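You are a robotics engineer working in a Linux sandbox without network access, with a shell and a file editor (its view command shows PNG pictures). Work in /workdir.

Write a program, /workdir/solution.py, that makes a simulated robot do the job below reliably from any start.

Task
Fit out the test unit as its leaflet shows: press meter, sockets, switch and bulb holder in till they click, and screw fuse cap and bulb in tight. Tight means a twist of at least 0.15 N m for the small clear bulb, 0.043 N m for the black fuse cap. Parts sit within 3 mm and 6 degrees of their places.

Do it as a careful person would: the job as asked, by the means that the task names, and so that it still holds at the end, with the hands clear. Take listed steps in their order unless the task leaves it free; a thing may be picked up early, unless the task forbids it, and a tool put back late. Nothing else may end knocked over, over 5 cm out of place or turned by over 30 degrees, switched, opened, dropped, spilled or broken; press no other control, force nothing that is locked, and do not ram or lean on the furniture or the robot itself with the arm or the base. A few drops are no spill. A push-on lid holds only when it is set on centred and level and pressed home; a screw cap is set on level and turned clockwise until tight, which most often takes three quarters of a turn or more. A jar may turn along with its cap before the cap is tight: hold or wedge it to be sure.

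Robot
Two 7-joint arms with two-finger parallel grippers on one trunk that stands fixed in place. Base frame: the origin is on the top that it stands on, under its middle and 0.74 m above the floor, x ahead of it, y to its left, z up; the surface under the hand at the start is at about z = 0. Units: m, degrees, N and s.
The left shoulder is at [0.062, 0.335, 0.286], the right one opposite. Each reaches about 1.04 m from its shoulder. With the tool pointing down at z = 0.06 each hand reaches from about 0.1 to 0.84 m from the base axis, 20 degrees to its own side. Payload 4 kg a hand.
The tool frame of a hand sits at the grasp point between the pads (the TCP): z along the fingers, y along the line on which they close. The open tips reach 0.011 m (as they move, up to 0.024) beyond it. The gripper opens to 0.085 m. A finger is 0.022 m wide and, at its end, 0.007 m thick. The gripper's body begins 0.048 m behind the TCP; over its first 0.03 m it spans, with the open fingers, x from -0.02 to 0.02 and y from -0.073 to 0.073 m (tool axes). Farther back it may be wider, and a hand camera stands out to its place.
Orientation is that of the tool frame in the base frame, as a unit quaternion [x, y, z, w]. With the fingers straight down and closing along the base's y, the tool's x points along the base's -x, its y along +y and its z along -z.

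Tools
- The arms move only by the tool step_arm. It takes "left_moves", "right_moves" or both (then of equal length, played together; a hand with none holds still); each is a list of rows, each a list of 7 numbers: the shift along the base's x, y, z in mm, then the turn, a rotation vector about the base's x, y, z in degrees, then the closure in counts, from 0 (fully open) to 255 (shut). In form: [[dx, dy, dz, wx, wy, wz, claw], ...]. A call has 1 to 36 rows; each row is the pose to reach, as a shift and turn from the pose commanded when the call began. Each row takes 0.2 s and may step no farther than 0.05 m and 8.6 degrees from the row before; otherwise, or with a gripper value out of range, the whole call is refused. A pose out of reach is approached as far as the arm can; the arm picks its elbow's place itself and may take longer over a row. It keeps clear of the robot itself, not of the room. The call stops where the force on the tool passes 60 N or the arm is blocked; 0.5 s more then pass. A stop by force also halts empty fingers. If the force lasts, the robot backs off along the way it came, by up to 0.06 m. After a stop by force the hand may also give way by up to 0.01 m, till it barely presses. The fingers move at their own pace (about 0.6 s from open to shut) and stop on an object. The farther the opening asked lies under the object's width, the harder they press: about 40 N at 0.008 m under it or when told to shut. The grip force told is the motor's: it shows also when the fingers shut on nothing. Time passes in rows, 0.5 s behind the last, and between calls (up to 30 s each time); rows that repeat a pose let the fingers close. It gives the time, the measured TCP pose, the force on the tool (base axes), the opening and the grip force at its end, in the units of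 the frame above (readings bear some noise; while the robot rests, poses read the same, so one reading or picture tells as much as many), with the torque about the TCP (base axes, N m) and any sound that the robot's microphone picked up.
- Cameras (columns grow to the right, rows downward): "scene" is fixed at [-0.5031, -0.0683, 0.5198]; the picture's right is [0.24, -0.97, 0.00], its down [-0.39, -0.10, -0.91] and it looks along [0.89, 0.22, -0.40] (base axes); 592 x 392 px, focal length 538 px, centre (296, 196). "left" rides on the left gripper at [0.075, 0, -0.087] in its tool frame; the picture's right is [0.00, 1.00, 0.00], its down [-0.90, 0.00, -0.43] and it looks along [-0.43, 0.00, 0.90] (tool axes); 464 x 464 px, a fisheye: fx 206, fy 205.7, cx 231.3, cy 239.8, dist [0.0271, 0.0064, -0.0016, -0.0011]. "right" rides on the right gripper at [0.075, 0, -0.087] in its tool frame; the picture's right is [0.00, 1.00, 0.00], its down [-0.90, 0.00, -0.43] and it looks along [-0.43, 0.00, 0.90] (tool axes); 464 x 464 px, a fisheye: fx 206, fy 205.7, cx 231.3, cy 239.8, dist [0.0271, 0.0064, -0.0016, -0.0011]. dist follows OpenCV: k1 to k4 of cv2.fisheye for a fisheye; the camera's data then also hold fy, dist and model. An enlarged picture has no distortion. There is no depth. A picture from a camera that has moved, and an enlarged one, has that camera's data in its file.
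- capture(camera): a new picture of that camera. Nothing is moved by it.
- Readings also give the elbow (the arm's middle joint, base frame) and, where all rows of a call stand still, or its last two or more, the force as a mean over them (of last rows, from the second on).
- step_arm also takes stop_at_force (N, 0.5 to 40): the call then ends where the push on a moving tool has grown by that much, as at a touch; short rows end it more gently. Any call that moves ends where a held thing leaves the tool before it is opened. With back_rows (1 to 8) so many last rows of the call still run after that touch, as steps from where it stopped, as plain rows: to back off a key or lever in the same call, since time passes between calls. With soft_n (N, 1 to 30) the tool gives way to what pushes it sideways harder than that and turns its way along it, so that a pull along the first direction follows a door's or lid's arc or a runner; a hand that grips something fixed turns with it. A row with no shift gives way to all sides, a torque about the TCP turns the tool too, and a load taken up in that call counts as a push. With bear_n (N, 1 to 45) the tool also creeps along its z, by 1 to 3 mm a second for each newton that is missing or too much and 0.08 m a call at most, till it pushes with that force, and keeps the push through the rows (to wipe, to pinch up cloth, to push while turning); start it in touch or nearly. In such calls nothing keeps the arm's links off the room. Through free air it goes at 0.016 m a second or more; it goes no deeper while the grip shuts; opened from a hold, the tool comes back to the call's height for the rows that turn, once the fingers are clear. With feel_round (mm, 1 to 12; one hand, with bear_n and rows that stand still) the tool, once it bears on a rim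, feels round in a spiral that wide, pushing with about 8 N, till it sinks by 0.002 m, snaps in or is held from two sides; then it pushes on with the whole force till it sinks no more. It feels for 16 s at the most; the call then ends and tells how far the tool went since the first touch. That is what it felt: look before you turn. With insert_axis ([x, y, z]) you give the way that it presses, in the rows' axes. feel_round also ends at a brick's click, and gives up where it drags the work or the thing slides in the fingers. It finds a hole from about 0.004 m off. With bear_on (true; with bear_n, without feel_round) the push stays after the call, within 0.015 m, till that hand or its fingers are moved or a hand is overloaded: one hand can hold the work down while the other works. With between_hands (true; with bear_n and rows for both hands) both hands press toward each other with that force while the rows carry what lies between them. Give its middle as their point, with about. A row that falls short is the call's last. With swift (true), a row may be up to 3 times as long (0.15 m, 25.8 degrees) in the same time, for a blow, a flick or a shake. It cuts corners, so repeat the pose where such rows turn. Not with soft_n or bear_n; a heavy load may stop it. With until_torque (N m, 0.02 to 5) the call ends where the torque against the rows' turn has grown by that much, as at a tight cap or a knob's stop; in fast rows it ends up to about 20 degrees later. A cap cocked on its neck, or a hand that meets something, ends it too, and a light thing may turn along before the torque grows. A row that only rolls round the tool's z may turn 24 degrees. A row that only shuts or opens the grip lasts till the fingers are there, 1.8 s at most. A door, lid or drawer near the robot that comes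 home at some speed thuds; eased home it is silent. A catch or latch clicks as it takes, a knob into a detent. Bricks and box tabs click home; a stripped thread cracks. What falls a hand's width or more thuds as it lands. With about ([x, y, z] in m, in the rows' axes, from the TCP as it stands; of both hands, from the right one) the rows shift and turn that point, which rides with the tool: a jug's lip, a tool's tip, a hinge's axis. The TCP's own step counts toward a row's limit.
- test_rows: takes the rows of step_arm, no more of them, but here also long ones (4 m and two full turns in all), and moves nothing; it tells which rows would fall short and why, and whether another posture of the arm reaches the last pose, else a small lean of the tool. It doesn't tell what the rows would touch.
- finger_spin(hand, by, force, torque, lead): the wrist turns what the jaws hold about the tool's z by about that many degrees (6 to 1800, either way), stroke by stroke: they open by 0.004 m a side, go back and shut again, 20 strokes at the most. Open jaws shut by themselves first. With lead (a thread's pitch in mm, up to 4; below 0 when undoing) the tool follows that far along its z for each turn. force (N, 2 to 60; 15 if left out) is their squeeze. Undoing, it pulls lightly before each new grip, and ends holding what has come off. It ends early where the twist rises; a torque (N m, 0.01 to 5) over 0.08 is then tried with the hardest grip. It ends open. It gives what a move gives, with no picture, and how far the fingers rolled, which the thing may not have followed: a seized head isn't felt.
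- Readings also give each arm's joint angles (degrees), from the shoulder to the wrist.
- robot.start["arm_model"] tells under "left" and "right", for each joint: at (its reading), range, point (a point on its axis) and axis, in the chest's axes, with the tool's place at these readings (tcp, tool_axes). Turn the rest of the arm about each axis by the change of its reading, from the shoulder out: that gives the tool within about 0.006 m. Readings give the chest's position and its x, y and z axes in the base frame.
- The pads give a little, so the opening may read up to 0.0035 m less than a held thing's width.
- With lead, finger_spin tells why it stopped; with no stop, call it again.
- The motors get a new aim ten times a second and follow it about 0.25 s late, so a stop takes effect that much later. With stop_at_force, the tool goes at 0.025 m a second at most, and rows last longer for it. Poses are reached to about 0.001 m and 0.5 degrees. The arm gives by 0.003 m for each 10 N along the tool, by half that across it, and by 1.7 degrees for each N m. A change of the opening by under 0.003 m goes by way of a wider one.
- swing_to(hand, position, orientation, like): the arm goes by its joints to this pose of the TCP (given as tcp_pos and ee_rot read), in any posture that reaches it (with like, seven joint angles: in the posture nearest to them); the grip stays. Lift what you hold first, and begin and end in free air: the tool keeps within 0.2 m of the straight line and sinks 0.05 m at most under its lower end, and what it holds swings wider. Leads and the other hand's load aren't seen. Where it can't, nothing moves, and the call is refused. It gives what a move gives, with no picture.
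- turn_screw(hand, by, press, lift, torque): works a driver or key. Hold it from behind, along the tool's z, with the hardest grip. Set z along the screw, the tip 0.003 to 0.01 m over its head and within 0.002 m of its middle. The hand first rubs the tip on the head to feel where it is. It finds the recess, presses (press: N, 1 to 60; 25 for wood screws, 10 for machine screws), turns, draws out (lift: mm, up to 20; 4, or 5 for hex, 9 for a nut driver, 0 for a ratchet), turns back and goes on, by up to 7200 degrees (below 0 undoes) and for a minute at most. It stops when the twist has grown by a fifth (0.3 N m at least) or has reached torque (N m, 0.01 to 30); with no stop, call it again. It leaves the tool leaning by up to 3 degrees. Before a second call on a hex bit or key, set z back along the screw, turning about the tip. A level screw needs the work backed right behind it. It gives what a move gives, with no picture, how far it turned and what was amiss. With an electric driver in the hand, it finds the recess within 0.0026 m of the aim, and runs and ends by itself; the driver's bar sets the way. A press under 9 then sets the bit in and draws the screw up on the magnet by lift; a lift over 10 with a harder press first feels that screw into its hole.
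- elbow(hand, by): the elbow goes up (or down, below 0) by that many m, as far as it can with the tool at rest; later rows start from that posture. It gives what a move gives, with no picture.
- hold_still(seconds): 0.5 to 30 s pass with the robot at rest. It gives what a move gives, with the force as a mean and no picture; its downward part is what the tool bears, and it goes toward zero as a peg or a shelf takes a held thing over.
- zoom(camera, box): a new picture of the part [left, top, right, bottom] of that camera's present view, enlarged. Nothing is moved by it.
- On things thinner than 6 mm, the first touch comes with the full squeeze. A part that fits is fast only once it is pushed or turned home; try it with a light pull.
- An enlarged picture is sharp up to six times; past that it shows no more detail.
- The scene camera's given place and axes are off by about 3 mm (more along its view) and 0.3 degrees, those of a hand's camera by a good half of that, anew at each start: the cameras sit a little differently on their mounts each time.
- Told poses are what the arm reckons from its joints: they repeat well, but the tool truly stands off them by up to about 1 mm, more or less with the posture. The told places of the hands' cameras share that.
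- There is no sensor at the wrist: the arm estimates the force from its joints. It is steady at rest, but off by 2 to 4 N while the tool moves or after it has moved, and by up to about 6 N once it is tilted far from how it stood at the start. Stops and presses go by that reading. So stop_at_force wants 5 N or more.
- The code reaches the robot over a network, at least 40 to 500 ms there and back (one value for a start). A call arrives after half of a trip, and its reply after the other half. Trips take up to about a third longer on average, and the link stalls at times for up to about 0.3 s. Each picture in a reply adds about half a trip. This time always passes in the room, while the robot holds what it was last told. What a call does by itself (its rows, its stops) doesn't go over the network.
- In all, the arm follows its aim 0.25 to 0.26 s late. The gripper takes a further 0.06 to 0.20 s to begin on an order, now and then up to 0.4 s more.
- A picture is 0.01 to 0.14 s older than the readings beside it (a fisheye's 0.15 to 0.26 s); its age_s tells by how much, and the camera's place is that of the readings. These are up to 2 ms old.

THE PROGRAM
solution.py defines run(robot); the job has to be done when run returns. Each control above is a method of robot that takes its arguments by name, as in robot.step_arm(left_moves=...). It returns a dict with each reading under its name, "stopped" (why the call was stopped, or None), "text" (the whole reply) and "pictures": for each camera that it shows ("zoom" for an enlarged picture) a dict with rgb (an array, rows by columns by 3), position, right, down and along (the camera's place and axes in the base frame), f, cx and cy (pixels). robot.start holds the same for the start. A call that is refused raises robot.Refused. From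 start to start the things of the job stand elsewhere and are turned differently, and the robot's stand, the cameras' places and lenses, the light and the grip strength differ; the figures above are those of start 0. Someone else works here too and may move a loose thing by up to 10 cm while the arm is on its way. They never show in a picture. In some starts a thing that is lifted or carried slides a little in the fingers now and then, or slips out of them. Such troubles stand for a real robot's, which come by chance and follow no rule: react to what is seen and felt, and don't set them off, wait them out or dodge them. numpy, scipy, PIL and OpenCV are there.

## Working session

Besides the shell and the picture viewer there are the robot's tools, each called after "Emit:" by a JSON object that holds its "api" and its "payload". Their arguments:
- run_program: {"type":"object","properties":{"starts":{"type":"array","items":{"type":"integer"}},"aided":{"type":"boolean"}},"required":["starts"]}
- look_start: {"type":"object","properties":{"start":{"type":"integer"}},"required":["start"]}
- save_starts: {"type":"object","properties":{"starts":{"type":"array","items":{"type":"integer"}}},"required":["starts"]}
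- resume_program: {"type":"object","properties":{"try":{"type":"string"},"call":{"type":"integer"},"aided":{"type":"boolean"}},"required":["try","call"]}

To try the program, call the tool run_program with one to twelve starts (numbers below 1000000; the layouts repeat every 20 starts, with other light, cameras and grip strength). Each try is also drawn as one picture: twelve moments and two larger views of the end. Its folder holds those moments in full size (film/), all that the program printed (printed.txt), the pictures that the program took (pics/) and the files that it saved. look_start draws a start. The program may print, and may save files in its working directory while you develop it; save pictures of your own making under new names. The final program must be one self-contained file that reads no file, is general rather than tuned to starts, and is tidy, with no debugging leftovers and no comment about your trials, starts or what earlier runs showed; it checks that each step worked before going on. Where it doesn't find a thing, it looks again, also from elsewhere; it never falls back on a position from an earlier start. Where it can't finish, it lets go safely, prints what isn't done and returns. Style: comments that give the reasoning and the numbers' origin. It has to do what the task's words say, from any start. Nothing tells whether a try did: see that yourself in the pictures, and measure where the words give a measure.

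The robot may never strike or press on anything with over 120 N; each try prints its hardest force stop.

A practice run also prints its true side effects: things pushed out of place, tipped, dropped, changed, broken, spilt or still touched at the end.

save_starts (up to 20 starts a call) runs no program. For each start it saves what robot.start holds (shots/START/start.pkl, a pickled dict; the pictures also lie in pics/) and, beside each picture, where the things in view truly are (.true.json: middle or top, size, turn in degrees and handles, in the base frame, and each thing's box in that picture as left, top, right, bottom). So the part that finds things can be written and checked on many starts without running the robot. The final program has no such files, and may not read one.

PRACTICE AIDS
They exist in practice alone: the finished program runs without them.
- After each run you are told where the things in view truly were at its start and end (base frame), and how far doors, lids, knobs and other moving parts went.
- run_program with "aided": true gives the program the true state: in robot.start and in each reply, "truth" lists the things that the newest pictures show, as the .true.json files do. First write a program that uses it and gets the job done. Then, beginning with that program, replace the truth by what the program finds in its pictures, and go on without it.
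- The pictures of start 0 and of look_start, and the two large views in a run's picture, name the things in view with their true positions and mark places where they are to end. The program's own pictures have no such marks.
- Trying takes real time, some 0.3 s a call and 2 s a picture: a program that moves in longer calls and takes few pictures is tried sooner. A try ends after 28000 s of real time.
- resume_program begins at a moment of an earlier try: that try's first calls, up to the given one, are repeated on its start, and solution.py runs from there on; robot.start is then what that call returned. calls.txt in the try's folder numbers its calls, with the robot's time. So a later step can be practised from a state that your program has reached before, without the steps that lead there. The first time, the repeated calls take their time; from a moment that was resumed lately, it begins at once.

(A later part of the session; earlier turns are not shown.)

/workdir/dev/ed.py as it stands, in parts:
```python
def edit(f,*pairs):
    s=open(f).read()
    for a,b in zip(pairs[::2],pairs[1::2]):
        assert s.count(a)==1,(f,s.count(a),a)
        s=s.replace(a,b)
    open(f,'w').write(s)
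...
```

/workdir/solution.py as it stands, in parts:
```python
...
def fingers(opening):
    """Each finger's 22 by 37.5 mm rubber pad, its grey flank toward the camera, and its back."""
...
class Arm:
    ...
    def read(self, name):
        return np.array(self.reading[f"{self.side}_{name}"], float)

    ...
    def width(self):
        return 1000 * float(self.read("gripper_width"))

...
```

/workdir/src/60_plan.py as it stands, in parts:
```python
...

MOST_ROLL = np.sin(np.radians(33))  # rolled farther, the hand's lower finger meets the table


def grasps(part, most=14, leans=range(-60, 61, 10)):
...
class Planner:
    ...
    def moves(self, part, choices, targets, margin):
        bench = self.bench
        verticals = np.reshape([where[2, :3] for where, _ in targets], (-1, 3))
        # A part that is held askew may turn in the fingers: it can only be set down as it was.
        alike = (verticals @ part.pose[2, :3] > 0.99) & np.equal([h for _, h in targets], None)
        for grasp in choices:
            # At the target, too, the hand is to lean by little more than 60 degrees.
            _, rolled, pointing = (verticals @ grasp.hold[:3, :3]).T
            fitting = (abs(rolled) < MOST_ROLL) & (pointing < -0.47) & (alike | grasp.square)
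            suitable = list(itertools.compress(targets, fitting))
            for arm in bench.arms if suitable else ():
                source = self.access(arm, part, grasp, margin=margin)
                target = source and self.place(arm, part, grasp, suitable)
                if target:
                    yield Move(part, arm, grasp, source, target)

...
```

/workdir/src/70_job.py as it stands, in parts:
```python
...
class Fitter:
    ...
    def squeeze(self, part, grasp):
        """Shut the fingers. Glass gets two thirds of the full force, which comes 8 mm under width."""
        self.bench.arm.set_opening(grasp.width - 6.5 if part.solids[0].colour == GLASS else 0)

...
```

```bash
cd /workdir; cat src/20_shapes.py src/25_models.py; cat dev/ed.py dev/build.sh
```

```text
# ----------------------------------------------------------------------------------------- shapes

# Typical RGB values of faces that look upward. They are only compared in log colour and against
# the table in the same picture, so brightness and colour cast don't matter.
TABLE = (62, 80, 98)
BLACK = (46, 49, 52)
UNLIT = (19, 19, 17)
WHITE = (170, 176, 175)
BEIGE = (167, 167, 151)
GREEN = (73, 94, 83)
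RED = (148, 48, 45)
BRASS = (155, 133, 62)
PALE_BLUE = (105, 127, 143)
GLASS = (110, 119, 120)
CREAM = (140, 143, 132)
STEEL = (125, 142, 155)
WOOD = (129, 105, 73)
BROWN = (36, 27, 17)
GREY = (85, 88, 88)
PAPER = (170, 172, 170)


class Solid:
    """A convex piece of a model: the hull of some corners, grown by the radius of its edges."""

    def __init__(self, corners, colour=BLACK, rounding=0.0):
        self.corners = np.array(corners, float)
        self.colour, self.rounding, self.sunk = colour, rounding, 0.0
        self.centre = (self.corners.min(0) + self.corners.max(0)) / 2
        self.radius = norm(self.corners - self.centre, axis=1).max() + 2 * rounding
        hull = ConvexHull(self.corners)
        self.planes = np.unique(hull.equations.round(5), axis=0) - [0, 0, 0, rounding]
        normals = hull.equations[:, :3]
        creases = [(np.delete(hull.simplices[i], k), (i, j))
                   for i, around in enumerate(hull.neighbors) for k, j in enumerate(around)
                   if i < j and normals[i] @ normals[j] < 0.9999]
        self.edges = self.corners[np.array([ends for ends, _ in creases])]
        self.flanks = normals[np.array([faces for _, faces in creases])]

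    @cached_property
    def wire(self):
        """Points along the edges. Two convex solids can't meet unless an edge of one does."""
        spacing = max(2, self.radius / 20)
        return np.vstack([self.corners] + [np.linspace(a, b, int(norm(b - a) / spacing) + 2)[1:-1]
                                           for a, b in self.edges if norm(b - a) > 2 * spacing])

    def outline(self, eye, spacing):
        """Evenly spaced points of the outline seen from eye, and the way outward at each."""
        sight = unit_length(eye - self.edges[:, 0])
        on_outline = np.einsum("efk,ek->ef", self.flanks, sight).prod(1) < 0
        start = self.edges[on_outline, 0]
        along = self.edges[on_outline, 1] - start
        lengths = norm(np.cross(along, sight[on_outline]), axis=1)
        ends = np.cumsum(lengths)
        marks = np.arange(spacing / 2, lengths.sum(), spacing)
        edge = np.searchsorted(ends, marks)
        points = start[edge] + along[edge] * (1 - (ends[edge] - marks) / lengths[edge])[:, None]
        outward = unit_length(np.cross(along[edge], eye - points))
        outward *= np.sign(np.sum(outward * (points - self.centre), 1))[:, None]
        return points + self.rounding * outward, outward

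    def entry(self, eye, rays):
        """How far each ray from eye goes till it enters the solid; infinite if it doesn't."""
        reach = np.full(len(rays), np.inf, np.float32)
        to_centre = self.centre - eye
        near = np.flatnonzero(to_centre @ to_centre - (rays @ to_centre) ** 2 < self.radius ** 2)
        rate = self.planes[:, :3] @ rays[near].T + 1e-12
        crossing = -(self.planes[:, :3] @ eye + self.planes[:, 3])[:, None] / rate
        enters = np.where(rate < 0, crossing, 0).max(0)
        leaves = np.where(rate > 0, crossing, np.inf).min(0)
        reach[near] = np.where((0 < enters) & (enters < leaves), enters, np.inf)
        return reach

    def distance(self, points):
        """A lower bound of each point's distance from the solid, exact in front of a face."""
        return (self.planes[:, :3] @ points.T + self.planes[:, 3:]).max(0)


def box(xs, ys, zs, colour=BLACK, rounding=0.0):
    spans = [(min(span) + rounding, max(span) - rounding) for span in (xs, ys, zs)]
    return Solid(list(itertools.product(*spans)), colour, rounding)


def block(width, depth, zs, colour=BLACK, at=(0, 0), rounding=0.0):
    return box((at[0] - width / 2, at[0] + width / 2), (at[1] - depth / 2, at[1] + depth / 2), zs,
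               colour, rounding)


def turned(profile, colour=BLACK, at=(0, 0)):
    """A solid of revolution from pairs of diameter and height."""
    return Solid([(at[0] + d / 2 * np.cos(a), at[1] + d / 2 * np.sin(a), z)
                  for d, z in profile for a in np.radians(range(0, 360, 12))], colour)


def cylinder(diameter, zs, colour=BLACK, at=(0, 0)):
    return turned([(diameter, z) for z in zs], colour, at)


class Thing:
    """A model and where it is; pose is None while that isn't known.

    plain: whether it looks like its model. Other things only hide what is behind them.
    repeat: the turn about its axis after which it is the same again.
    fallen: how else than upright it can rest, as pairs of a tilt and a turn about its axis.
    merit: how well it matched the picture in which it was recognised.
    """
    repeat, fallen, merit = 360, (), 0.0

    def __init__(self, name, solids, where=None, plain=True):
        self.name, self.solids, self.pose, self.plain = name, solids, where, plain
        self.corners = np.vstack([solid.corners for solid in solids])
        self.centre = (self.corners.min(0) + self.corners.max(0)) / 2
        self.radius = norm(self.corners - self.centre, axis=1).max() + 2
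        self.spheres = np.array([[*solid.centre, solid.radius] for solid in solids])

    @property
    def middle(self):
        return apply(self.pose, self.centre)

    def at(self, where):
        twin = copy.copy(self)
        twin.pose = where
        return twin

    def resting(self, where, level=0.0):
        """The pose where, raised or lowered till the thing rests on that level."""
        foot = where[2, 3] if tilt_of(where) < 1 else apply(where, self.corners)[:, 2].min()
        return shifted(where, (level - foot) * UP)

    def lying(self, attitudes, level):
        """Twins that rest on a level, at each of some pairs of tilt and turn, in every heading."""
        return [self.at(self.resting(pose(yaw=yaw, pitch=tilt) @ pose(yaw=spin), level))
                for tilt, spin in attitudes
                for yaw in range(0, 360 if tilt % 180 else self.repeat, 15)]

    def gap(self, others, enough):
        """The least distance to the other things, up to enough; below 0 if they overlap."""
        least, middle = enough, self.middle
        for other in others:
            if norm(middle - other.middle) > self.radius + other.radius + least:
                continue
            there = inv(other.pose) @ self.pose
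            centres = apply(there, self.spheres[:, :3])
            for theirs in other.solids:
                for k in np.flatnonzero(theirs.distance(centres) - self.spheres[:, 3] < least):
                    mine = self.solids[k]
                    least = min(
                        least, theirs.distance(apply(there, mine.wire)).min() - mine.rounding,
                        mine.distance(apply(inv(there), theirs.wire)).min() - theirs.rounding)
                    if least < 0:
                        return least
        return least


# ----------------------------------------------------------------------------------------- models

# All sizes are measured from enlarged pictures. A model's origin is the middle of its foot. Seen
# from the unit's labelled front, its x points right and its y to the back.
PANEL = 56.0
METER_AT, HOLDER_AT = (-56, 34), (54, 32)
BLACK_AT, WHITE_AT, SWITCH_AT, FUSE_AT = (-70, -34), (-12, -34), (38, -34), (77, -34)
BULB_NEST, FUSE_NEST = (24, 0), (-30, 0)
STAND_TOP = 26.0


def cutout(width, depth, at):
    """A hole in the unit's 3 mm panel. Its outline lies on its walls, under a 0.7 mm chamfer."""
    hole = block(width, depth, (PANEL, PANEL + 0.05), UNLIT, at)
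    walls = block(width, depth, (PANEL - 3, PANEL - 0.7), UNLIT, at)
    hole.edges, hole.flanks, hole.sunk = walls.edges, walls.flanks * [-1, -1, 1], 5.0
    return hole


def socket(colour):
    rings = [cylinder(6.5, (29.3, 29.4), BRASS, (x, 0)) for x in (-9.5, 9.5)]
    bores = [cylinder(5.4, (29.4, 29.5), BLACK, (x, 0)) for x in (-9.5, 9.5)]
    return [block(34.7, 38.7, (20.2, 29.3), colour, rounding=1.1), block(28, 32, (2, 20.2)),
            *rings, *bores]


def wedge(width, section):
    return [Solid([(x, y, z) for x in (-width / 2, width / 2) for y, z in section], PAPER)]


UNIT = [block(200, 150, (0, PANEL), BEIGE, rounding=1.0),
        cutout(48.7, 36.7, METER_AT), cutout(28.7, 28.7, HOLDER_AT),
        cutout(28.7, 32.7, BLACK_AT), cutout(28.7, 32.7, WHITE_AT), cutout(14.7, 20.7, SWITCH_AT),
        cylinder(18, (PANEL, PANEL + 4), BLACK, FUSE_AT),
        block(190, 13, (PANEL, PANEL + 0.2), GREEN, (0, -63)),
        block(244, 24, (0, 4), BEIGE)]
STAND = [block(95.8, 47.8, (0, STAND_TOP), WOOD, rounding=0.4),
         cylinder(28, (STAND_TOP, STAND_TOP + 0.05), BROWN, BULB_NEST),
         cylinder(7.1, (STAND_TOP, STAND_TOP + 0.05), BROWN, FUSE_NEST)]
# The leaflet's origin is the middle of its lower edge, from which it leans back on its easel.
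LEAFLET = wedge(428, [(-1, 0), (136, 266), (146, 266), (192, 0)])
# It is recognised by its hem, with bare table before it.
LEAFLET_HEM = wedge(420, [(0, 0), (35, 66), (35, 0)]) + [block(480, 60, (0, 0.05), TABLE)]

# A part's first solid is the one to hold it by.
METER = [block(54.8, 42.8, (20, 29), rounding=0.9), block(48, 36, (2, 20)),
         block(40, 28, (29, 29.2), PALE_BLUE, (-3.5, 2)),
         cylinder(5.5, (29, 30), BRASS, (21.6, -14))]
SWITCH = [block(19, 25, (14.2, 23.3), rounding=1.6), block(14, 20, (2, 14.2)),
          block(11, 17, (23.3, 25.4), RED)]
FUSE_CAP = [turned([(17.2, 21.3), (17.2, 32), (14.3, 33.3)]), cylinder(5.1, (5, 21.3), GLASS),
            cylinder(5.1, (0.5, 5), GREY), cylinder(5, (5, 5.1), WHITE)]
HOLDER = [cylinder(39, (15.6, 38), WHITE), cylinder(42, (12, 15.6), WHITE),
          block(28, 28, (1.7, 12), WHITE), cylinder(32, (38, 38.05), GREY)]
BULB = [turned([(44.7 * np.cos(a), 51.5 + 22.35 * np.sin(a))
                for a in np.radians(range(-84, 85, 12))], GLASS),
        turned([(9.5, 0.4), (26.1, 8.7), (26.1, 24.4)], STEEL), cylinder(26.1, (24.4, 24.5), CREAM),
        turned([(26.1, 24.5), (28.2, 36)], GLASS)]

Thread = namedtuple("Thread", "turns pitch torque")


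class Part(Thing):
    """A thing to be fitted.

    seat: its pose in the unit's frame when it is home.
    perch: the same when it rests on its catches or on the start of its thread.
    lead_in: how deep its foot is in the hole when it is perched.
    bite: how far the fingers' tips go past the middle of its first solid.
    nest: for a part that hardly stands on its own, its pose in the stand's frame.
    spare: the solid to hold it by where the first is out of reach; by default the whole part.
    """

    def __init__(self, name, solids, seat, lead_in, repeat, fallen, bite, thread=None, nest=None,
                 spare=None):
        super().__init__(name, solids)
        self.seat, self.lead_in, self.repeat, self.fallen = seat, lead_in, repeat, fallen
        self.bite, self.thread, self.nest = bite, thread, nest
        self.turned, self.fitted = 0.0, False
        self.perch = seat @ pose(z=thread.turns * thread.pitch if thread else 4)
        self.handles = solids[0], spare or Solid(self.corners, rounding=solids[0].rounding)


def parts_in_order():
    """The parts as the leaflet lists them.

    The bites keep the tips 2 mm above a flange's underside. The torques are twice what the task
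    asks, since the wrist's twist is only an estimate.
    """
    boxlike = [(79, 0), (79, 90), (180, 0)]
    return [
        Part("meter", METER, pose(*METER_AT, 36), 16, 360, boxlike + [(79, 180), (79, 270)], 2),
        Part("black socket", socket(BLACK), pose(*BLACK_AT, 36), 16, 180, boxlike, 2.5),
        Part("white socket", socket(WHITE), pose(*WHITE_AT, 36), 16, 180, boxlike, 2.5),
        Part("switch", SWITCH, pose(*SWITCH_AT, 42), 10, 180, boxlike, 2.5),
        Part("fuse cap", FUSE_CAP, pose(*FUSE_AT, 40), 18, 15, [(90, 0), (180, 0)], 4.5,
             Thread(2, 1.0, 0.09), pose(*FUSE_NEST, 6)),
        Part("bulb holder", HOLDER, pose(*HOLDER_AT, 44), 8, 90, [(94, 0), (94, 45), (180, 0)], 8),
        Part("bulb", BULB, pose(*HOLDER_AT, 60), 11, 15, [(77, 0)], 10,
             Thread(3, 3.63, 0.3), pose(*BULB_NEST, 4), spare=BULB[1])]


# The gripper's opening at some counts of its closure, and how far its tips then reach past the TCP.
OPENINGS = (0, 18.2, 34.8, 52, 85.3)
COUNTS = (255, 200, 150, 100, 0)
TIPS = (23.9, 24.1, 23.1, 20.6, 11.0)
PAD_CORNER = 5.0


def fingers(opening):
    """Each finger's 22 by 37.5 mm rubber pad, its grey flank toward the camera, and its back."""
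    tip, solids = np.interp(opening, OPENINGS, TIPS), []
    edge = [(11, tip - 37.5)] + [
        (11 - PAD_CORNER * (1 - np.cos(a)), tip - PAD_CORNER * (1 - np.sin(a)))
        for a in np.radians(range(0, 91, 15))]
    for side in (-1, 1):
        inner, rubber, outer, back = side * (opening / 2 + np.array([0, 1.65, 6.55, 14.5]))
        solids += [Solid([(s * x, y, z) for x, z in edge for s in (-1, 1) for y in (inner, outer)]),
                   Solid([(x + 0.05, y, z) for x, z in edge[:4] for y in (rubber, outer)], GREY),
                   box((-6, 6), (outer, back), (tip - 44, tip - 5))]
    return solids


@lru_cache(maxsize=None)
def hand_model(opening):
    """The gripper in its tool frame: fingers, their linkages, palm, body, plug, camera, mount."""
    tip, inner = np.interp(opening, OPENINGS, TIPS), opening / 2
    crank_y, crank_z = 65 + opening / 12, -69 - opening / 4.25
    linkage = [(inner + 1, tip - 40), (inner + 17, tip - 36), (inner + 33, tip - 44),
               (crank_y, crank_z + 5), (crank_y, crank_z - 7), (8, -80)]
    return Thing("hand", [
        *fingers(opening),
        *[Solid([(x, side * y, z) for x in (-19, 19) for y, z in linkage]) for side in (-1, 1)],
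        block(36, 84, (-100, -48)), cylinder(78, (-175, -95)),
        box((-55, -35), (-18, 18), (-122, -79)), box((62, 95), (-13, 13), (-118, -80)),
        box((36, 76), (-45, 45), (-165, -133))], np.eye(4), plain=False)


# The robot's fixed parts: the mast with its foot and plates, and the arms' columns with the 16 mm
# that the robot itself keeps from them.
TRUNK = Thing("trunk", [
    cylinder(100, (0, 40), GREY), block(72, 72, (40, 60)), cylinder(60, (60, 87)),
    Solid([(x, s * y, z) for x, y in ((-115, 37), (75, 28)) for s in (-1, 1) for z in (87, 110)]),
    Solid(apply(pose(z=110, pitch=-13.2), cylinder(34, (0, 600)).corners)),
    cylinder(136, (0, 340), WHITE, (60, 330)), cylinder(136, (0, 340), WHITE, (60, -330))],
    np.eye(4), plain=False)
# Upper arm, forearm, and from the wrist to the TCP, as robot.start["arm_model"] gives them.
UPPER_ARM, FOREARM, WRIST = 420.8, 314.4, 309.5
LINKS = [Thing("link", [cylinder(diameter, span, WHITE)], plain=False) for diameter, span in (
    (104, (-50, UPPER_ARM + 50)), (94, (-50, FOREARM + 45)), (84, (-45, WRIST - 165)))]


def edit(f,*pairs):
    s=open(f).read()
    for a,b in zip(pairs[::2],pairs[1::2]):
        assert s.count(a)==1,(f,s.count(a),a)
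        s=s.replace(a,b)
    open(f,'w').write(s)
def between(f,a,b,new):
    s=open(f).read(); i=s.index(a); j=s.index(b,i) if b else len(s)
    open(f,'w').write(s[:i]+new+s[j:])
#!/bin/bash
# build.sh [extra files...]: concatenates the sources (and dev extras) into solution.py
cd /workdir && cat src/[1-8]*.py "$@" > solution.py && python -c "import ast;ast.parse(open('solution.py').read())" && wc -l solution.py
```

```bash
cd /workdir; sed -n 36,140p src/50_bench.py; cat src/30_vision.py src/35_search.py
```

```text
        names = [thing.name for thing in but]
        return [thing for thing in (self.unit, self.stand, *self.parts, self.leaflet, TRUNK,
                                    self.wall, self.table)
                if thing.pose is not None and thing.name not in names]

    def scenery(self, *but):
        return self.things(*but) + self.arms[0].body() + self.arms[1].body()

    def past_edge(self, points):
        """How far points lie outside the area that was seen to be table."""
        sides = ConvexHull(self.bare).equations
        return (points[..., :2] @ sides[:, :2].T + sides[:, 2]).max(-1)

    # .................................................................................... moving

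    def clearance(self, arm, where, carried, things, passing=False):
        """The least distance that an arm keeps at a tool pose, up to FREE; -1 if out of reach.

        carried: the hand and what it holds, posed in the tool frame.
        """
        angles = arm.angles_for(where, passing)
        if angles is None:
            return -1.0
        least = FREE
        for thing in carried:
            least = thing.at(where @ thing.pose).gap(things, least)
        if least > 0:
            other = self.arms[arm is self.arms[0]]
            parked = other.links(other.parked)
            least = carried[0].at(where).gap(parked, least)
            tall = parked + [each for each in (self.leaflet, self.wall) if each.pose is not None]
            for link, more in zip(arm.links(angles), ([], [TRUNK], [TRUNK])):
                least = link.gap(tall + more, least + LINK_SLACK) - LINK_SLACK
        return least

    def route(self, arm, start, goal, carried, twist=0.0):
        """Tool poses, a row apart, on the shortest of a few ways that keeps clear; None if none.

        twist: the wrist's last joint at the start.
        """
        def state(where, near=0.0):
            # The wrist can't turn on past its limit, so yaw is counted from the arm's heading.
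            turns = Rotation.from_matrix((where @ DOWNWARD)[:3, :3]).as_euler("ZYX", degrees=True)
            middle = heading_of(where[:3, 3] - arm.shoulder) + near
            return np.r_[where[:3, 3], middle + wrapped(turns[0] - middle), turns[1:]]

        def raised(end, height):
            return np.r_[end[:2], max(end[2], height), end[3:]]

        def over_hub(end, height):
            aside = end[3] - heading_of(end[:3] - arm.shoulder)
            return np.r_[arm.hub[:2, 3], height, arm.ready[0] + aside, 0, 0]

        def rows(way):
            for one, two in zip(way, way[1:]):
                count = np.ceil(max(norm(two[:3] - one[:3]) / 30, abs(two - one)[3:].sum() / 7.5))
                for each in np.linspace(one, two, int(count) + 1)[1:]:
                    yield pose(*each) @ DOWNWARD

        begin, end, things = state(start, -twist), state(goal), self.things(*carried)
        # If it can, the hand stays above wherever a loose thing may have been moved to.
        ways = []
        for floor in (OVERHEAD, 0):
            ways += sorted(
                ([begin, raised(begin, up), *middle, raised(end, down), end]
                 for height in (OVERHEAD, 180, 220, 270, 330)
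                 for middle in ([], [over_hub(begin, height), over_hub(end, height)])
                 for up, down in itertools.product({floor, height}, repeat=2)),
                key=lambda way: norm(np.diff(way, axis=0)[:, :3], axis=1).sum())
        # A hand that is already nearer to something than it should be may at least move away.
        needed = min(FREE - 3, self.clearance(arm, start, carried, things, True) - 0.5)
        for way in {np.array(way).tobytes(): way for way in ways}.values():
            if all(self.clearance(arm, where, carried, things, True) >= min(needed + k, FREE - 3)
                   for k, where in enumerate(rows(way))):
                return list(rows(way))
        return None

    def travel(self, goal):
        arm = self.arm
        if abs(arm.angles[2]) > 75:  # so twisted, the arm is not where the routes expect it
            arm.rise()
            arm.swing(arm.ready)
        carried = [arm.hand, arm.held] if arm.held else [arm.hand]
        poses = self.route(arm, arm.aim, goal, carried, arm.angles[6])
        if poses is None:
            raise Setback("there is no clear way for the hand")
        for done in range(0, len(poses), 12):
            if not arm.follow(poses[done:done + 12]):
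                raise Setback(f"the hand was stopped on its way ({arm.reading['stopped']})")
            arm.raise_elbow()

    def withdraw(self):
        self.travel(self.arm.hub)

    def use(self, arm):
        if arm is not self.arm:
            self.withdraw()
            self.arm.swing(self.arm.parked)
            self.arm = arm
            arm.swing(arm.ready)

    def go_and_look(self, targets, slants, distance):
        """Bring a camera to where it sees some points, from the first slant that allows it."""
        centre, options = targets.mean(0), []
        things = [thing for thing in self.things() if norm(thing.middle - centre) > 15]
# ----------------------------------------------------------------------------------------- vision

TOE = 12  # with this added, an sRGB value is about a power of the light


def log_colour(rgb):
    """Brightness and two hues on a log scale. Hue counts threefold, as shadows leave it alone."""
    red, green, blue = np.moveaxis(np.log(np.asarray(rgb, np.float32) + TOE), -1, 0)
    return np.stack([(red + green + blue) / 3, 3 * (blue - red), 3 * (green - red)], -1)


def sample(image, pixels):
    pixels = pixels.astype(np.float32)
    return cv2.remap(image, pixels[..., 0], pixels[..., 1], cv2.INTER_LINEAR,
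                     borderMode=cv2.BORDER_REPLICATE)


class View:
    """A picture and the pose of its camera (x right, y down, z along the view)."""

    def __init__(self, picture, camera, gains=1.0):
        self.rgb = np.maximum((np.float32(picture["rgb"]) + TOE) * np.float32(gains) - TOE, 0)
        self.camera, self.eye = camera, camera[:3, 3]
        self.focal = np.array([picture["f"], picture.get("fy", picture["f"])])
        self.centre = np.array([picture["cx"], picture["cy"]]) - 0.5
        self.size = np.array(self.rgb.shape[1::-1])
        self.fisheye = picture.get("model") == "fisheye"
        if self.fisheye:
            self.angles = np.linspace(0, 1.6, 400)
            self.radii = self.angles * np.polyval([*picture["dist"][::-1], 1], self.angles ** 2)

    def project(self, points):
        local = (points - self.eye) @ self.camera[:3, :3]
        if self.fisheye:
            angle = np.arctan2(norm(local[..., :2], axis=-1), local[..., 2])
            radius = np.interp(angle, self.angles, self.radii)
            flat = unit_length(local[..., :2]) * radius[..., None]
        else:
            flat = local[..., :2] / np.maximum(local[..., 2:], 1e-3)
        return self.centre + self.focal * flat

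    def rays(self, pixels):
        flat = (pixels - self.centre) / self.focal
        radius = norm(flat, axis=-1, keepdims=True)
        angle = np.interp(radius, self.radii, self.angles) if self.fisheye else np.arctan(radius)
        local = np.concatenate([unit_length(flat) * np.sin(angle), np.cos(angle)], -1)
        return local @ self.camera[:3, :3].T

    def shows(self, pixels):
        """Whether pixels lie in the picture. A fisheye's rim can't be enlarged and is left out."""
        if self.fisheye:
            return norm(pixels - self.centre, axis=-1) < 0.46 * self.size[0]
        return np.all((pixels > 3) & (pixels < self.size - 4), -1)

    def shows_point(self, points):
        return self.shows(self.project(points))


def entries(things, eye, rays):
    """For each solid of the things (rows), how far each ray (columns) goes till it enters."""
    rows = []
    for thing in things:
        local_eye, local_rays = apply(inv(thing.pose), eye), rays @ thing.pose[:3, :3]
        rows += [solid.entry(local_eye, local_rays) for solid in thing.solids]
    return np.array(rows)


def visible_outline(thing, others, eye):
    """Points of a thing's outlines that can be seen from eye against another colour.

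    Gives the points, the way outward at each and the step in log colour to expect that way.
    """
    spacing = thing.radius / 40
    pieces = [solid.outline(apply(inv(thing.pose), eye), spacing) for solid in thing.solids]
    owner = np.repeat(np.arange(len(pieces)), [len(points) for points, _ in pieces])
    points = apply(thing.pose, np.vstack([points for points, _ in pieces]))
    outward = np.vstack([way for _, way in pieces]) @ thing.pose[:3, :3].T
    solids = [solid for each in [thing, *others] for solid in each.solids]
    # A ray that passes just outside an outline meets what hides it, or else its background.
    reach = entries([thing, *others], eye, unit_length(points + 0.2 * outward - eye))
    reach[owner, np.arange(len(points))] = np.inf
    slack = 0.7 + np.array([solid.sunk for solid in thing.solids])[owner]
    opaque = [solid.colour != GLASS for solid in solids]
    seen = reach[opaque].min(0) > norm(points - eye, axis=1) - slack
    colours = log_colour([solid.colour for solid in solids] + [TABLE])
    step = colours[np.where(np.isfinite(reach.min(0)), reach.argmin(0), -1)] - colours[owner]
    keep = seen & (norm(step, axis=1) > 0.2)
    return points[keep], outward[keep], unit_length(step[keep])


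def find_edges(view, pixels, normals, steps, span):
    """How many pixels along each normal the expected colour step lies, and whether it was found."""
    offsets = np.arange(-round(span) - 4, round(span) + 4.1, 0.5)
    line = pixels[:, None] + normals[:, None] * offsets[:, None]
    aside = (normals[:, ::-1] * [-1, 1])[:, None]
    lines = [sample(view.rgb, line + k * aside) for k in range(-2, 3)]
    profile = np.mean(lines, 0)
    slopes = 2 * gaussian_filter1d(log_colour([profile, lines[0], lines[-1]]), 2, axis=2, order=1)
    strength, one_side, other_side = np.einsum("lnsk,nk->lns", slopes, steps)
    # An edge is alike on neighbouring lines, so what differs between them is grain. Twice the
    # median of that is about four times the grain that is left in their mean.
    least = max(0.02, 2 * np.median(abs(one_side - other_side)))
    peak = (strength >= np.roll(strength, 1, 1)) & (strength > np.roll(strength, -1, 1))
    peak &= strength > np.maximum(least, 0.4 * norm(slopes[0], axis=2))
    peak &= abs(offsets) <= span + 1
    merit = peak * np.sqrt(abs(strength)) * np.exp(-0.5 * (offsets / span) ** 2)
    found = offsets[merit.argmax(1)]
    # A lens blurs light, not log colour, so the edge's exact place is taken from linear values.
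    rise = norm(gaussian_filter1d((profile / 255) ** 2.2, 1.5, axis=1, order=1), axis=2)
    for _ in range(3):
        weight = rise ** 2 * np.exp(-0.5 * ((offsets - found[:, None]) / 1.5) ** 2) + 1e-20
        found = weight @ offsets / weight.sum(1)
    return found, peak.any(1)


# found: how many points of the outline lie on an edge. share: their share of the visible outline.
Match = namedtuple("Match", "where found share")


def fit(thing, view, others, freedom, spans=(3, 1.5, 0.8, 0.5), expected=None):
    """The pose at which a thing's outlines lie on the edges in a picture.

    freedom: how far the pose may be off the expected one (by default thing.pose): along and about
        the base's axes, or a 6 x 6 matrix whose columns are such steps. The turns are about the
        middle of the thing's first solid.
    spans: how far from the outline edges are sought, round by round.
    """
    expected = thing.pose if expected is None else expected
    pivot = np.eye(6)
    pivot[:3, 3:] = np.radians(np.cross(np.eye(3), expected[:3, :3] @ thing.solids[0].centre))
    freedom = pivot @ (np.diag(freedom) if np.ndim(freedom) == 1 else freedom)
    where = thing.pose
    for span in spans:
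        points, outward, steps = visible_outline(thing.at(where), others, view.eye)
        shown = view.shows_point(points)
        points, outward, steps = points[shown], outward[shown], steps[shown]
        if len(points) < 20:
            return Match(where, 0, 0.0)
        pixels = view.project(points)
        along = view.project(points + 0.1 * np.cross(outward, unit_length(points - view.eye)))
        normals = unit_length((along - pixels)[:, ::-1] * [-1, 1])
        per_mm = np.sum((view.project(points + 0.1 * outward) - pixels) * normals, 1) / 0.1
        normals, per_mm = normals * np.sign(per_mm)[:, None], abs(per_mm)
        pixel_span = max(span * np.median(per_mm), 2.5)
        gaps, found = find_edges(view, pixels, normals, steps, pixel_span)
        lever = np.radians(np.cross(points - where[:3, 3], outward))
        slopes, left = (np.c_[outward, lever] * per_mm[:, None])[found], gaps[found]
        # Least squares with Cauchy weights. Neighbouring edge points err together, so each counts
        # as if it were uncertain by 3 pixels against the freedom.
        design, wanted = slopes @ freedom, left + slopes @ step_between(expected, where)
        for width in (1, 0.5, 0.3, 0.3):
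            weighted = design.T / (1 + (left / (width * pixel_span)) ** 2) / 3 ** 2
            amounts = np.linalg.solve(weighted @ design + np.eye(6), weighted @ wanted)
            left = wanted - design @ amounts
        where = moved(expected, freedom @ amounts)
    close = np.sum(abs(left) < 0.8 * pixel_span)
    return Match(where, close, close / len(points))


# ------------------------------------------------------------------------------------ recognition

# Shadows and shading change brightness, so it counts for less when areas are compared.
AREA_WEIGHTS = np.float32([0.7, 1, 1])


def render(things, eye, rays):
    """For a grid of rays: the colour that they meet, how far off, and whether on a plain thing."""
    reach = entries(things, eye, rays.reshape(-1, 3)).reshape(-1, *rays.shape[:2])
    colours = log_colour([solid.colour for thing in things for solid in thing.solids])
    # The unit's green label is full of letters.
    plain = np.array([thing.plain and solid.colour != GREEN
                      for thing in things for solid in thing.solids])
    nearest, depth = reach.argmin(0), reach.min(0)
    # The light comes from above: upright faces are about half as bright as level ones.
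    slopes = np.gradient(rays * np.minimum(depth, 1e4)[..., None], axis=(0, 1))
    shade = (1 - abs(unit_length(np.cross(*slopes))[..., 2:])) * [0.65, 0, 0]
    return (colours[nearest] - shade) * AREA_WEIGHTS, depth, plain[nearest] & np.isfinite(depth)


def squared(colours):
    return np.sum(colours ** 2, -1)


def resting(shift, turn):
    """The freedom for fitting a thing that rests on a level face."""
    return [shift, shift, 1.0, 0.3, 0.3, turn]


class Patch:
    """A picture laid out on a level square, beside what the known things would show there."""

    def __init__(self, view, known, centre, reach, cell):
        self.view, self.eye, self.known = view, view.eye, known
        self.centre, self.cell = np.array(centre, float), cell
        self.half = int(reach / cell)
        marks = cell * np.arange(-self.half, self.half + 1)
        self.points = self.centre + np.stack(np.meshgrid(marks, marks, [0.0]), -1)[:, :, 0]
        self.rays = unit_length(self.points - self.eye)
        pixels = view.project(self.points)
        blur = 0.4 * np.median(norm(np.diff(pixels, axis=0), axis=-1))
        self.seen = log_colour(sample(cv2.GaussianBlur(view.rgb, (0, 0), blur), pixels))
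        self.seen *= AREA_WEIGHTS
        self.expected, self.depth, plain = render(known, self.eye, self.rays)
        # Things measured from elsewhere may show 3 mm off, so their borders tell nothing.
        border, brightness = 2 * int(3 / cell + 0.5) + 1, self.expected[..., 0]
        even = maximum_filter(brightness, border) - minimum_filter(brightness, border) < 0.1
        self.valid = even & plain & view.shows(pixels)
        self.ground = self.eye + self.rays * np.minimum(self.depth, 1e4)[..., None]
        self.heights = self.ground[..., 2]
        # The table is the only large blue thing, and serves as the picture's colour reference.
        off_table = self.seen - log_colour(TABLE) * AREA_WEIGHTS
        blue = self.valid & (self.heights < 1) & (squared(off_table[..., 1:]) < 0.7 ** 2)
        cast = np.median(off_table[blue], 0) if blue.sum() > 50 else np.zeros(3, np.float32)
        self.seen -= cast
        self.bare = blue & (squared((off_table - cast)[..., 1:]) < 0.55 ** 2)
        self.surprise = squared(self.seen - self.expected)

    def explained(self, thing):
        """The share of the surprise in and around its outline that a thing does away with, and the
        share of the thing that is in sight."""
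        colour, depth, covered = render([thing], self.eye, self.rays)
        shown = self.valid & (depth < self.depth)
        gain = np.sum((self.surprise - squared(self.seen - colour))[shown])
        around = self.valid & maximum_filter(shown, 7)
        return gain / (self.surprise[around].sum() + 1), shown.sum() / max(covered.sum(), 1)

    def slide(self, thing):
        """Shift a twin of a thing on its level till it explains most. Gives that share and it."""
        sight = self.centre - self.eye
        start = self.eye + sight * (thing.middle[2] - self.eye[2]) / sight[2]
        thing = thing.at(shifted(thing.pose, start - thing.middle))
        way = apply(thing.pose, thing.corners) - self.eye
        cast = self.eye + way * ((self.centre[2] - self.eye[2]) / way[:, 2:]) - self.centre
        cells = (cast[:, 1::-1] / self.cell + self.half).astype(int)
        low, high = np.clip([cells.min(0) - 5, cells.max(0) + 7], 0, 2 * self.half + 1)
        rays = self.rays[low[0]:high[0], low[1]:high[1]]
        colour, depth, covered = render([thing], self.eye, rays)
        if not covered.any():
            return 0.0, thing
        # The sums of explained(), multiplied out so that they become correlations.
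        counts = self.valid & (self.heights < thing.middle[2] + thing.radius)
        rows, columns = margin = (high - low) // 3  # so much of the thing may lie off the patch

        def correlate(image, template):
            image = cv2.copyMakeBorder((image.T * counts.T).T.astype(np.float32),
                                       rows, rows, columns, columns, cv2.BORDER_CONSTANT)
            return cv2.matchTemplate(image, template.astype(np.float32), cv2.TM_CCORR)

        gain = (correlate(self.surprise - squared(self.seen), covered)
                + correlate(np.dstack([self.seen, counts]),
                            np.dstack([2 * colour, -squared(colour)]) * covered[..., None]))
        share = gain / (correlate(self.surprise, maximum_filter(covered, 7))
                        + 0.2 * covered.sum() + 1)
        best = np.unravel_index(share.argmax(), share.shape)
        # What is nearer to the camera than the patch's level goes less far than its image.
        nearness = np.mean(depth[covered] * rays[covered, 2]) / sight[2]
        shift = (best - low - margin)[::-1] * self.cell * nearness
        return share[best], thing.at(shifted(thing.pose, [*shift, 0]))

    def likeliest(self, guesses, count=8):
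        """The few of the guesses that explain most, each slid to where it does so."""
        slid = sorted(map(self.slide, guesses), key=lambda each: -each[0])
        return [thing for share, thing in slid[:count] if share > slid[0][0] - 0.15]

    def strange_spots(self, within):
        """The middle and radius of each area where table, stand or panel don't look as expected."""
        tops = log_colour([TABLE, WOOD, BEIGE]) * AREA_WEIGHTS
        level = squared(self.expected[..., None, :] - tops).min(-1) < 0.05 ** 2
        strange = (within & level & minimum_filter(self.valid, 3) & ~self.bare
                   & (self.surprise > 0.6 ** 2))
        count, labels = cv2.connectedComponents(maximum_filter(strange, 5).astype(np.uint8))
        for label in range(1, count):
            area = strange & (labels == label)
            if area.sum() * self.cell ** 2 > 80:  # a third of the fuse cap, the smallest part
                # A part's middle is about 15 mm above what it is seen against.
                rays = self.rays[area]
                points = self.eye + rays * (self.depth[area] + 15 / rays[:, 2])[:, None]
                middle = (points.min(0) + points.max(0)) / 2
                yield middle, norm(points - middle, axis=1).max()


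def judged(thing, patches):
    """A twin of the thing, fitted to some pictures of one spot, with its merit of up to 1.

    Areas tell the things apart; edges tell by small details which way up and round they lie.
    """
    merits = []
    for patch in patches:
        match = fit(thing, patch.view, patch.known, resting(4, 8))
        explained, in_sight = patch.explained(thing.at(match.where))
        merits.append((explained + match.share) / 2 * min(1, 0.5 + in_sight))
        thing = thing.at(match.where if merits[-1] == max(merits) else thing.pose)
    thing.merit = np.mean(sorted(merits)[-2:])  # from some side it may be half hidden
    return thing


def leaning(guesses, patches):
    """The guesses that best fit pictures from several sides, when shifted and tilted freely."""
    def placed(guess):
        # A picture only tells on which line of sight a thing lies. It is where the lines meet.
        middles = np.array([patch.slide(guess)[1].middle for patch in patches])
        sights = unit_length(middles - [patch.eye for patch in patches])
        across = 1.01 * np.eye(3) - sights[:, :, None] * sights[:, None, :]
        middle = np.linalg.solve(across.sum(0), np.einsum("pij,pj->i", across, middles))
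        return guess.at(shifted(guess.pose, middle - guess.middle))

    things = [placed(guess) for guess in patches[0].likeliest(guesses, 80)]
    things.sort(key=lambda thing: -sum(patch.explained(thing)[0] for patch in patches))
    for thing in things[:8]:
        for patch in 3 * patches:
            thing.pose = fit(thing, patch.view, patch.known, [3, 3, 3, 12, 12, 12]).where
        yield judged(thing, patches)
```

```bash
cd /workdir/src; python - <<'E'
exec(open('../dev/ed.py').read())
edit('60_plan.py',
'''MOST_ROLL = np.sin(np.radians(33))  # rolled farther, the hand's lower finger meets the table
''',
'''MOST_ROLL = np.sin(np.radians(33))  # rolled farther, the hand's lower finger meets the table
MOST_EFFORT = 10000  # accesses worked out in one search for moves: about half a minute
''',
'''        for grasp in choices:
            # At the target''',
'''        limit = self.effort + MOST_EFFORT
        for grasp in itertools.takewhile(lambda _: self.effort < limit, choices):
            # At the target''')
edit('70_job.py',
'''"""Shut the fingers. Glass gets two thirds of the full force, which comes 8 mm under width."""''',
'''"""Shut the fingers. The full force comes 8 mm under a part's width; glass gets less."""''')
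E
awk 'length>100 {print FILENAME": "FNR}' *.py; cd ..; dev/build.sh; python -m pyflakes solution.py 2>&1 | head; cat dev/hooks.py | head -80; cat dev/rec.py | head -60
```

```text
1819 solution.py
python3.13: No module named pyflakes
def _wrap(cls,name,after=None,before=None):
    f=getattr(cls,name)
    def g(self,*a,**k):
        c=before(self,*a,**k) if before else None
        r=f(self,*a,**k)
        if after: after(self,r,c,*a,**k)
        return r
    setattr(cls,name,g)
_wrap(Bench,'identify',lambda s,r,c,P,*g:_log('   rec',len(P),P[0].centre.round(),r[0].name,'%.2f'%r[0].merit,np.round(_short(r[0].pose)),_err(r[0])))
_wrap(Bench,'refine',lambda s,r,c,t,*a,**k:_log('  refine',t.name,r,'%.2f'%_fit_last[-1],step_between(c,t.pose),_err(t)),lambda s,t,*a,**k:t.pose)
_wrap(Bench,'scan',lambda s,r,c:_log(' scan puzzles',[(t.name,round(float(t.merit),2),t.middle.round().tolist()) for t in r],'missing',[t.name for t in s.missing()]))
_wrap(Bench,'is_gone',lambda s,r,c,t,*a:r and _log('  gone',t.name))
_wrap(Bench,'go_and_look',None,lambda s,t,*a:_log(' look at',t.mean(0).round()))
_wrap(Bench,'find_unit',lambda s,r,c:_log(' unit',r,_short(s.unit.pose),_short(s.leaflet.pose)))
_wrap(Arm,'calibrate',lambda s,r,c:_log(' mount',s.side,step_between(s.told_mount,s.mount)))
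_wrap(Fitter,'measure_held',lambda s,r,c:_log('  held',step_between(c,s.bench.arm.held.pose),r,[(m.found,round(m.share,2)) for m in _matches[-5:]].__repr__().replace('np.int64','').replace('np.float64','').replace('(','').replace(')',''),_err(s.bench.arm.held.at(s.bench.arm.pose@s.bench.arm.held.pose))),lambda s:s.bench.arm.held.pose)
_wrap(Fitter,'carry_out',None,lambda s,m:_log('MOVE',m.part.name,m.arm.side,'->',m.target.host.name if m.target.host else 'table',_short(m.target.where),'grasp %.1f w %.0f/%d src %.1f tgt %.1f'%(m.grasp.cost,m.grasp.width,m.grasp.opening,m.source.cost,m.target.cost),_short(m.grasp.hold@DOWNWARD)))
_fit,_fit_last,_matches=fit,[0],[]
def fit(*a,**k):
    r=_fit(*a,**k); _fit_last.append(r.share); _matches.append(r); return r
_N={'panel meter':'meter','black socket module':'black socket','white socket module':'white socket','red switch module':'switch','black fuse cap':'fuse cap','white bulb holder':'bulb holder','small clear bulb':'bulb','bulb stand':'stand'}
def _err(t):
    for d in _Rec.truth or ():
        if _N.get(d['name'])==t.name: return 'true%s tilt %s'%((1000*np.array(d['centre'])-t.middle).round(),d['tilt'])
    return ''
_init=Setback.__init__
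def _sb(s,*a): _init(s,*a); _log('SETBACK',*a)
Setback.__init__=_sb
_run=run
def run(robot,save=True):
    try: _run(_Rec(robot,save))
    except Exception: _log('CRASH',_tb.format_exc()); raise


# ---- dev recorder
import pickle as _pk, time as _time, os as _os, json as _json, traceback as _tb
np.set_printoptions(suppress=True, linewidth=200, precision=1)
def _short(T): return None if T is None else np.round(np.r_[T[:3,3],Rotation.from_matrix(T[:3,:3]).as_euler('ZYX',degrees=True)],1).tolist()
class _Rec:
    n=0; t=0; truth=None; out='log.txt'
    def __init__(s,robot,save=True): s._r=robot; s.start=robot.start; s.Refused=robot.Refused; s._f=open('calls.pkl','wb') if save else None; s._dump(('start',{},robot.start))
    def _dump(s,x):
        if s._f: _pk.dump(x,s._f); s._f.flush()
    def __getattr__(s,name):
        def call(**k):
            _Rec.n+=1
            try: r=getattr(s._r,name)(**k)
            except s.Refused as e: s._dump((name,k,str(e))); _log('  refused',name,e); raise
            s._dump((name,k,r)); _Rec.t=r.get('time_s',_Rec.t); _Rec.truth=r.get('truth')
            if 'left_tcp_pos' in r:
                h=k.get('hand') or ('left' if 'left_moves' in k else 'right')
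                extra=[l[:110] for l in r['text'].split('\n') if l and not l.startswith(('time_s','left_','right_','chest')) and 'joints allow' not in l]
                _log('  .',name,h[0],len(k.get(h+'_moves',[])) or '',{a:b for a,b in k.items() if a not in (h+'_moves','hand','position','orientation','like')} or '',np.array(r[h+'_tcp_pos'])*1000,'F',np.array(r[h+'_wrist_force']),'w',round(r[h+'_gripper_width']*1000,1),r[h+'_gripper_force'],'q',np.round(r[h+'_joint angles']).astype(int),*extra)
            return r
        return call
def _log(*a): print(_Rec.n,'t%.0f'%_Rec.t,*a,file=open(_Rec.out,'a'))
```

```bash
cd /workdir; cp -r src /tmp/src_020; dev/build.sh dev/rec.py dev/hooks.py; df -h /workdir | tail -1
```

```text
1875 solution.py
/dev/vda        252G   11G   71G  14% /
```

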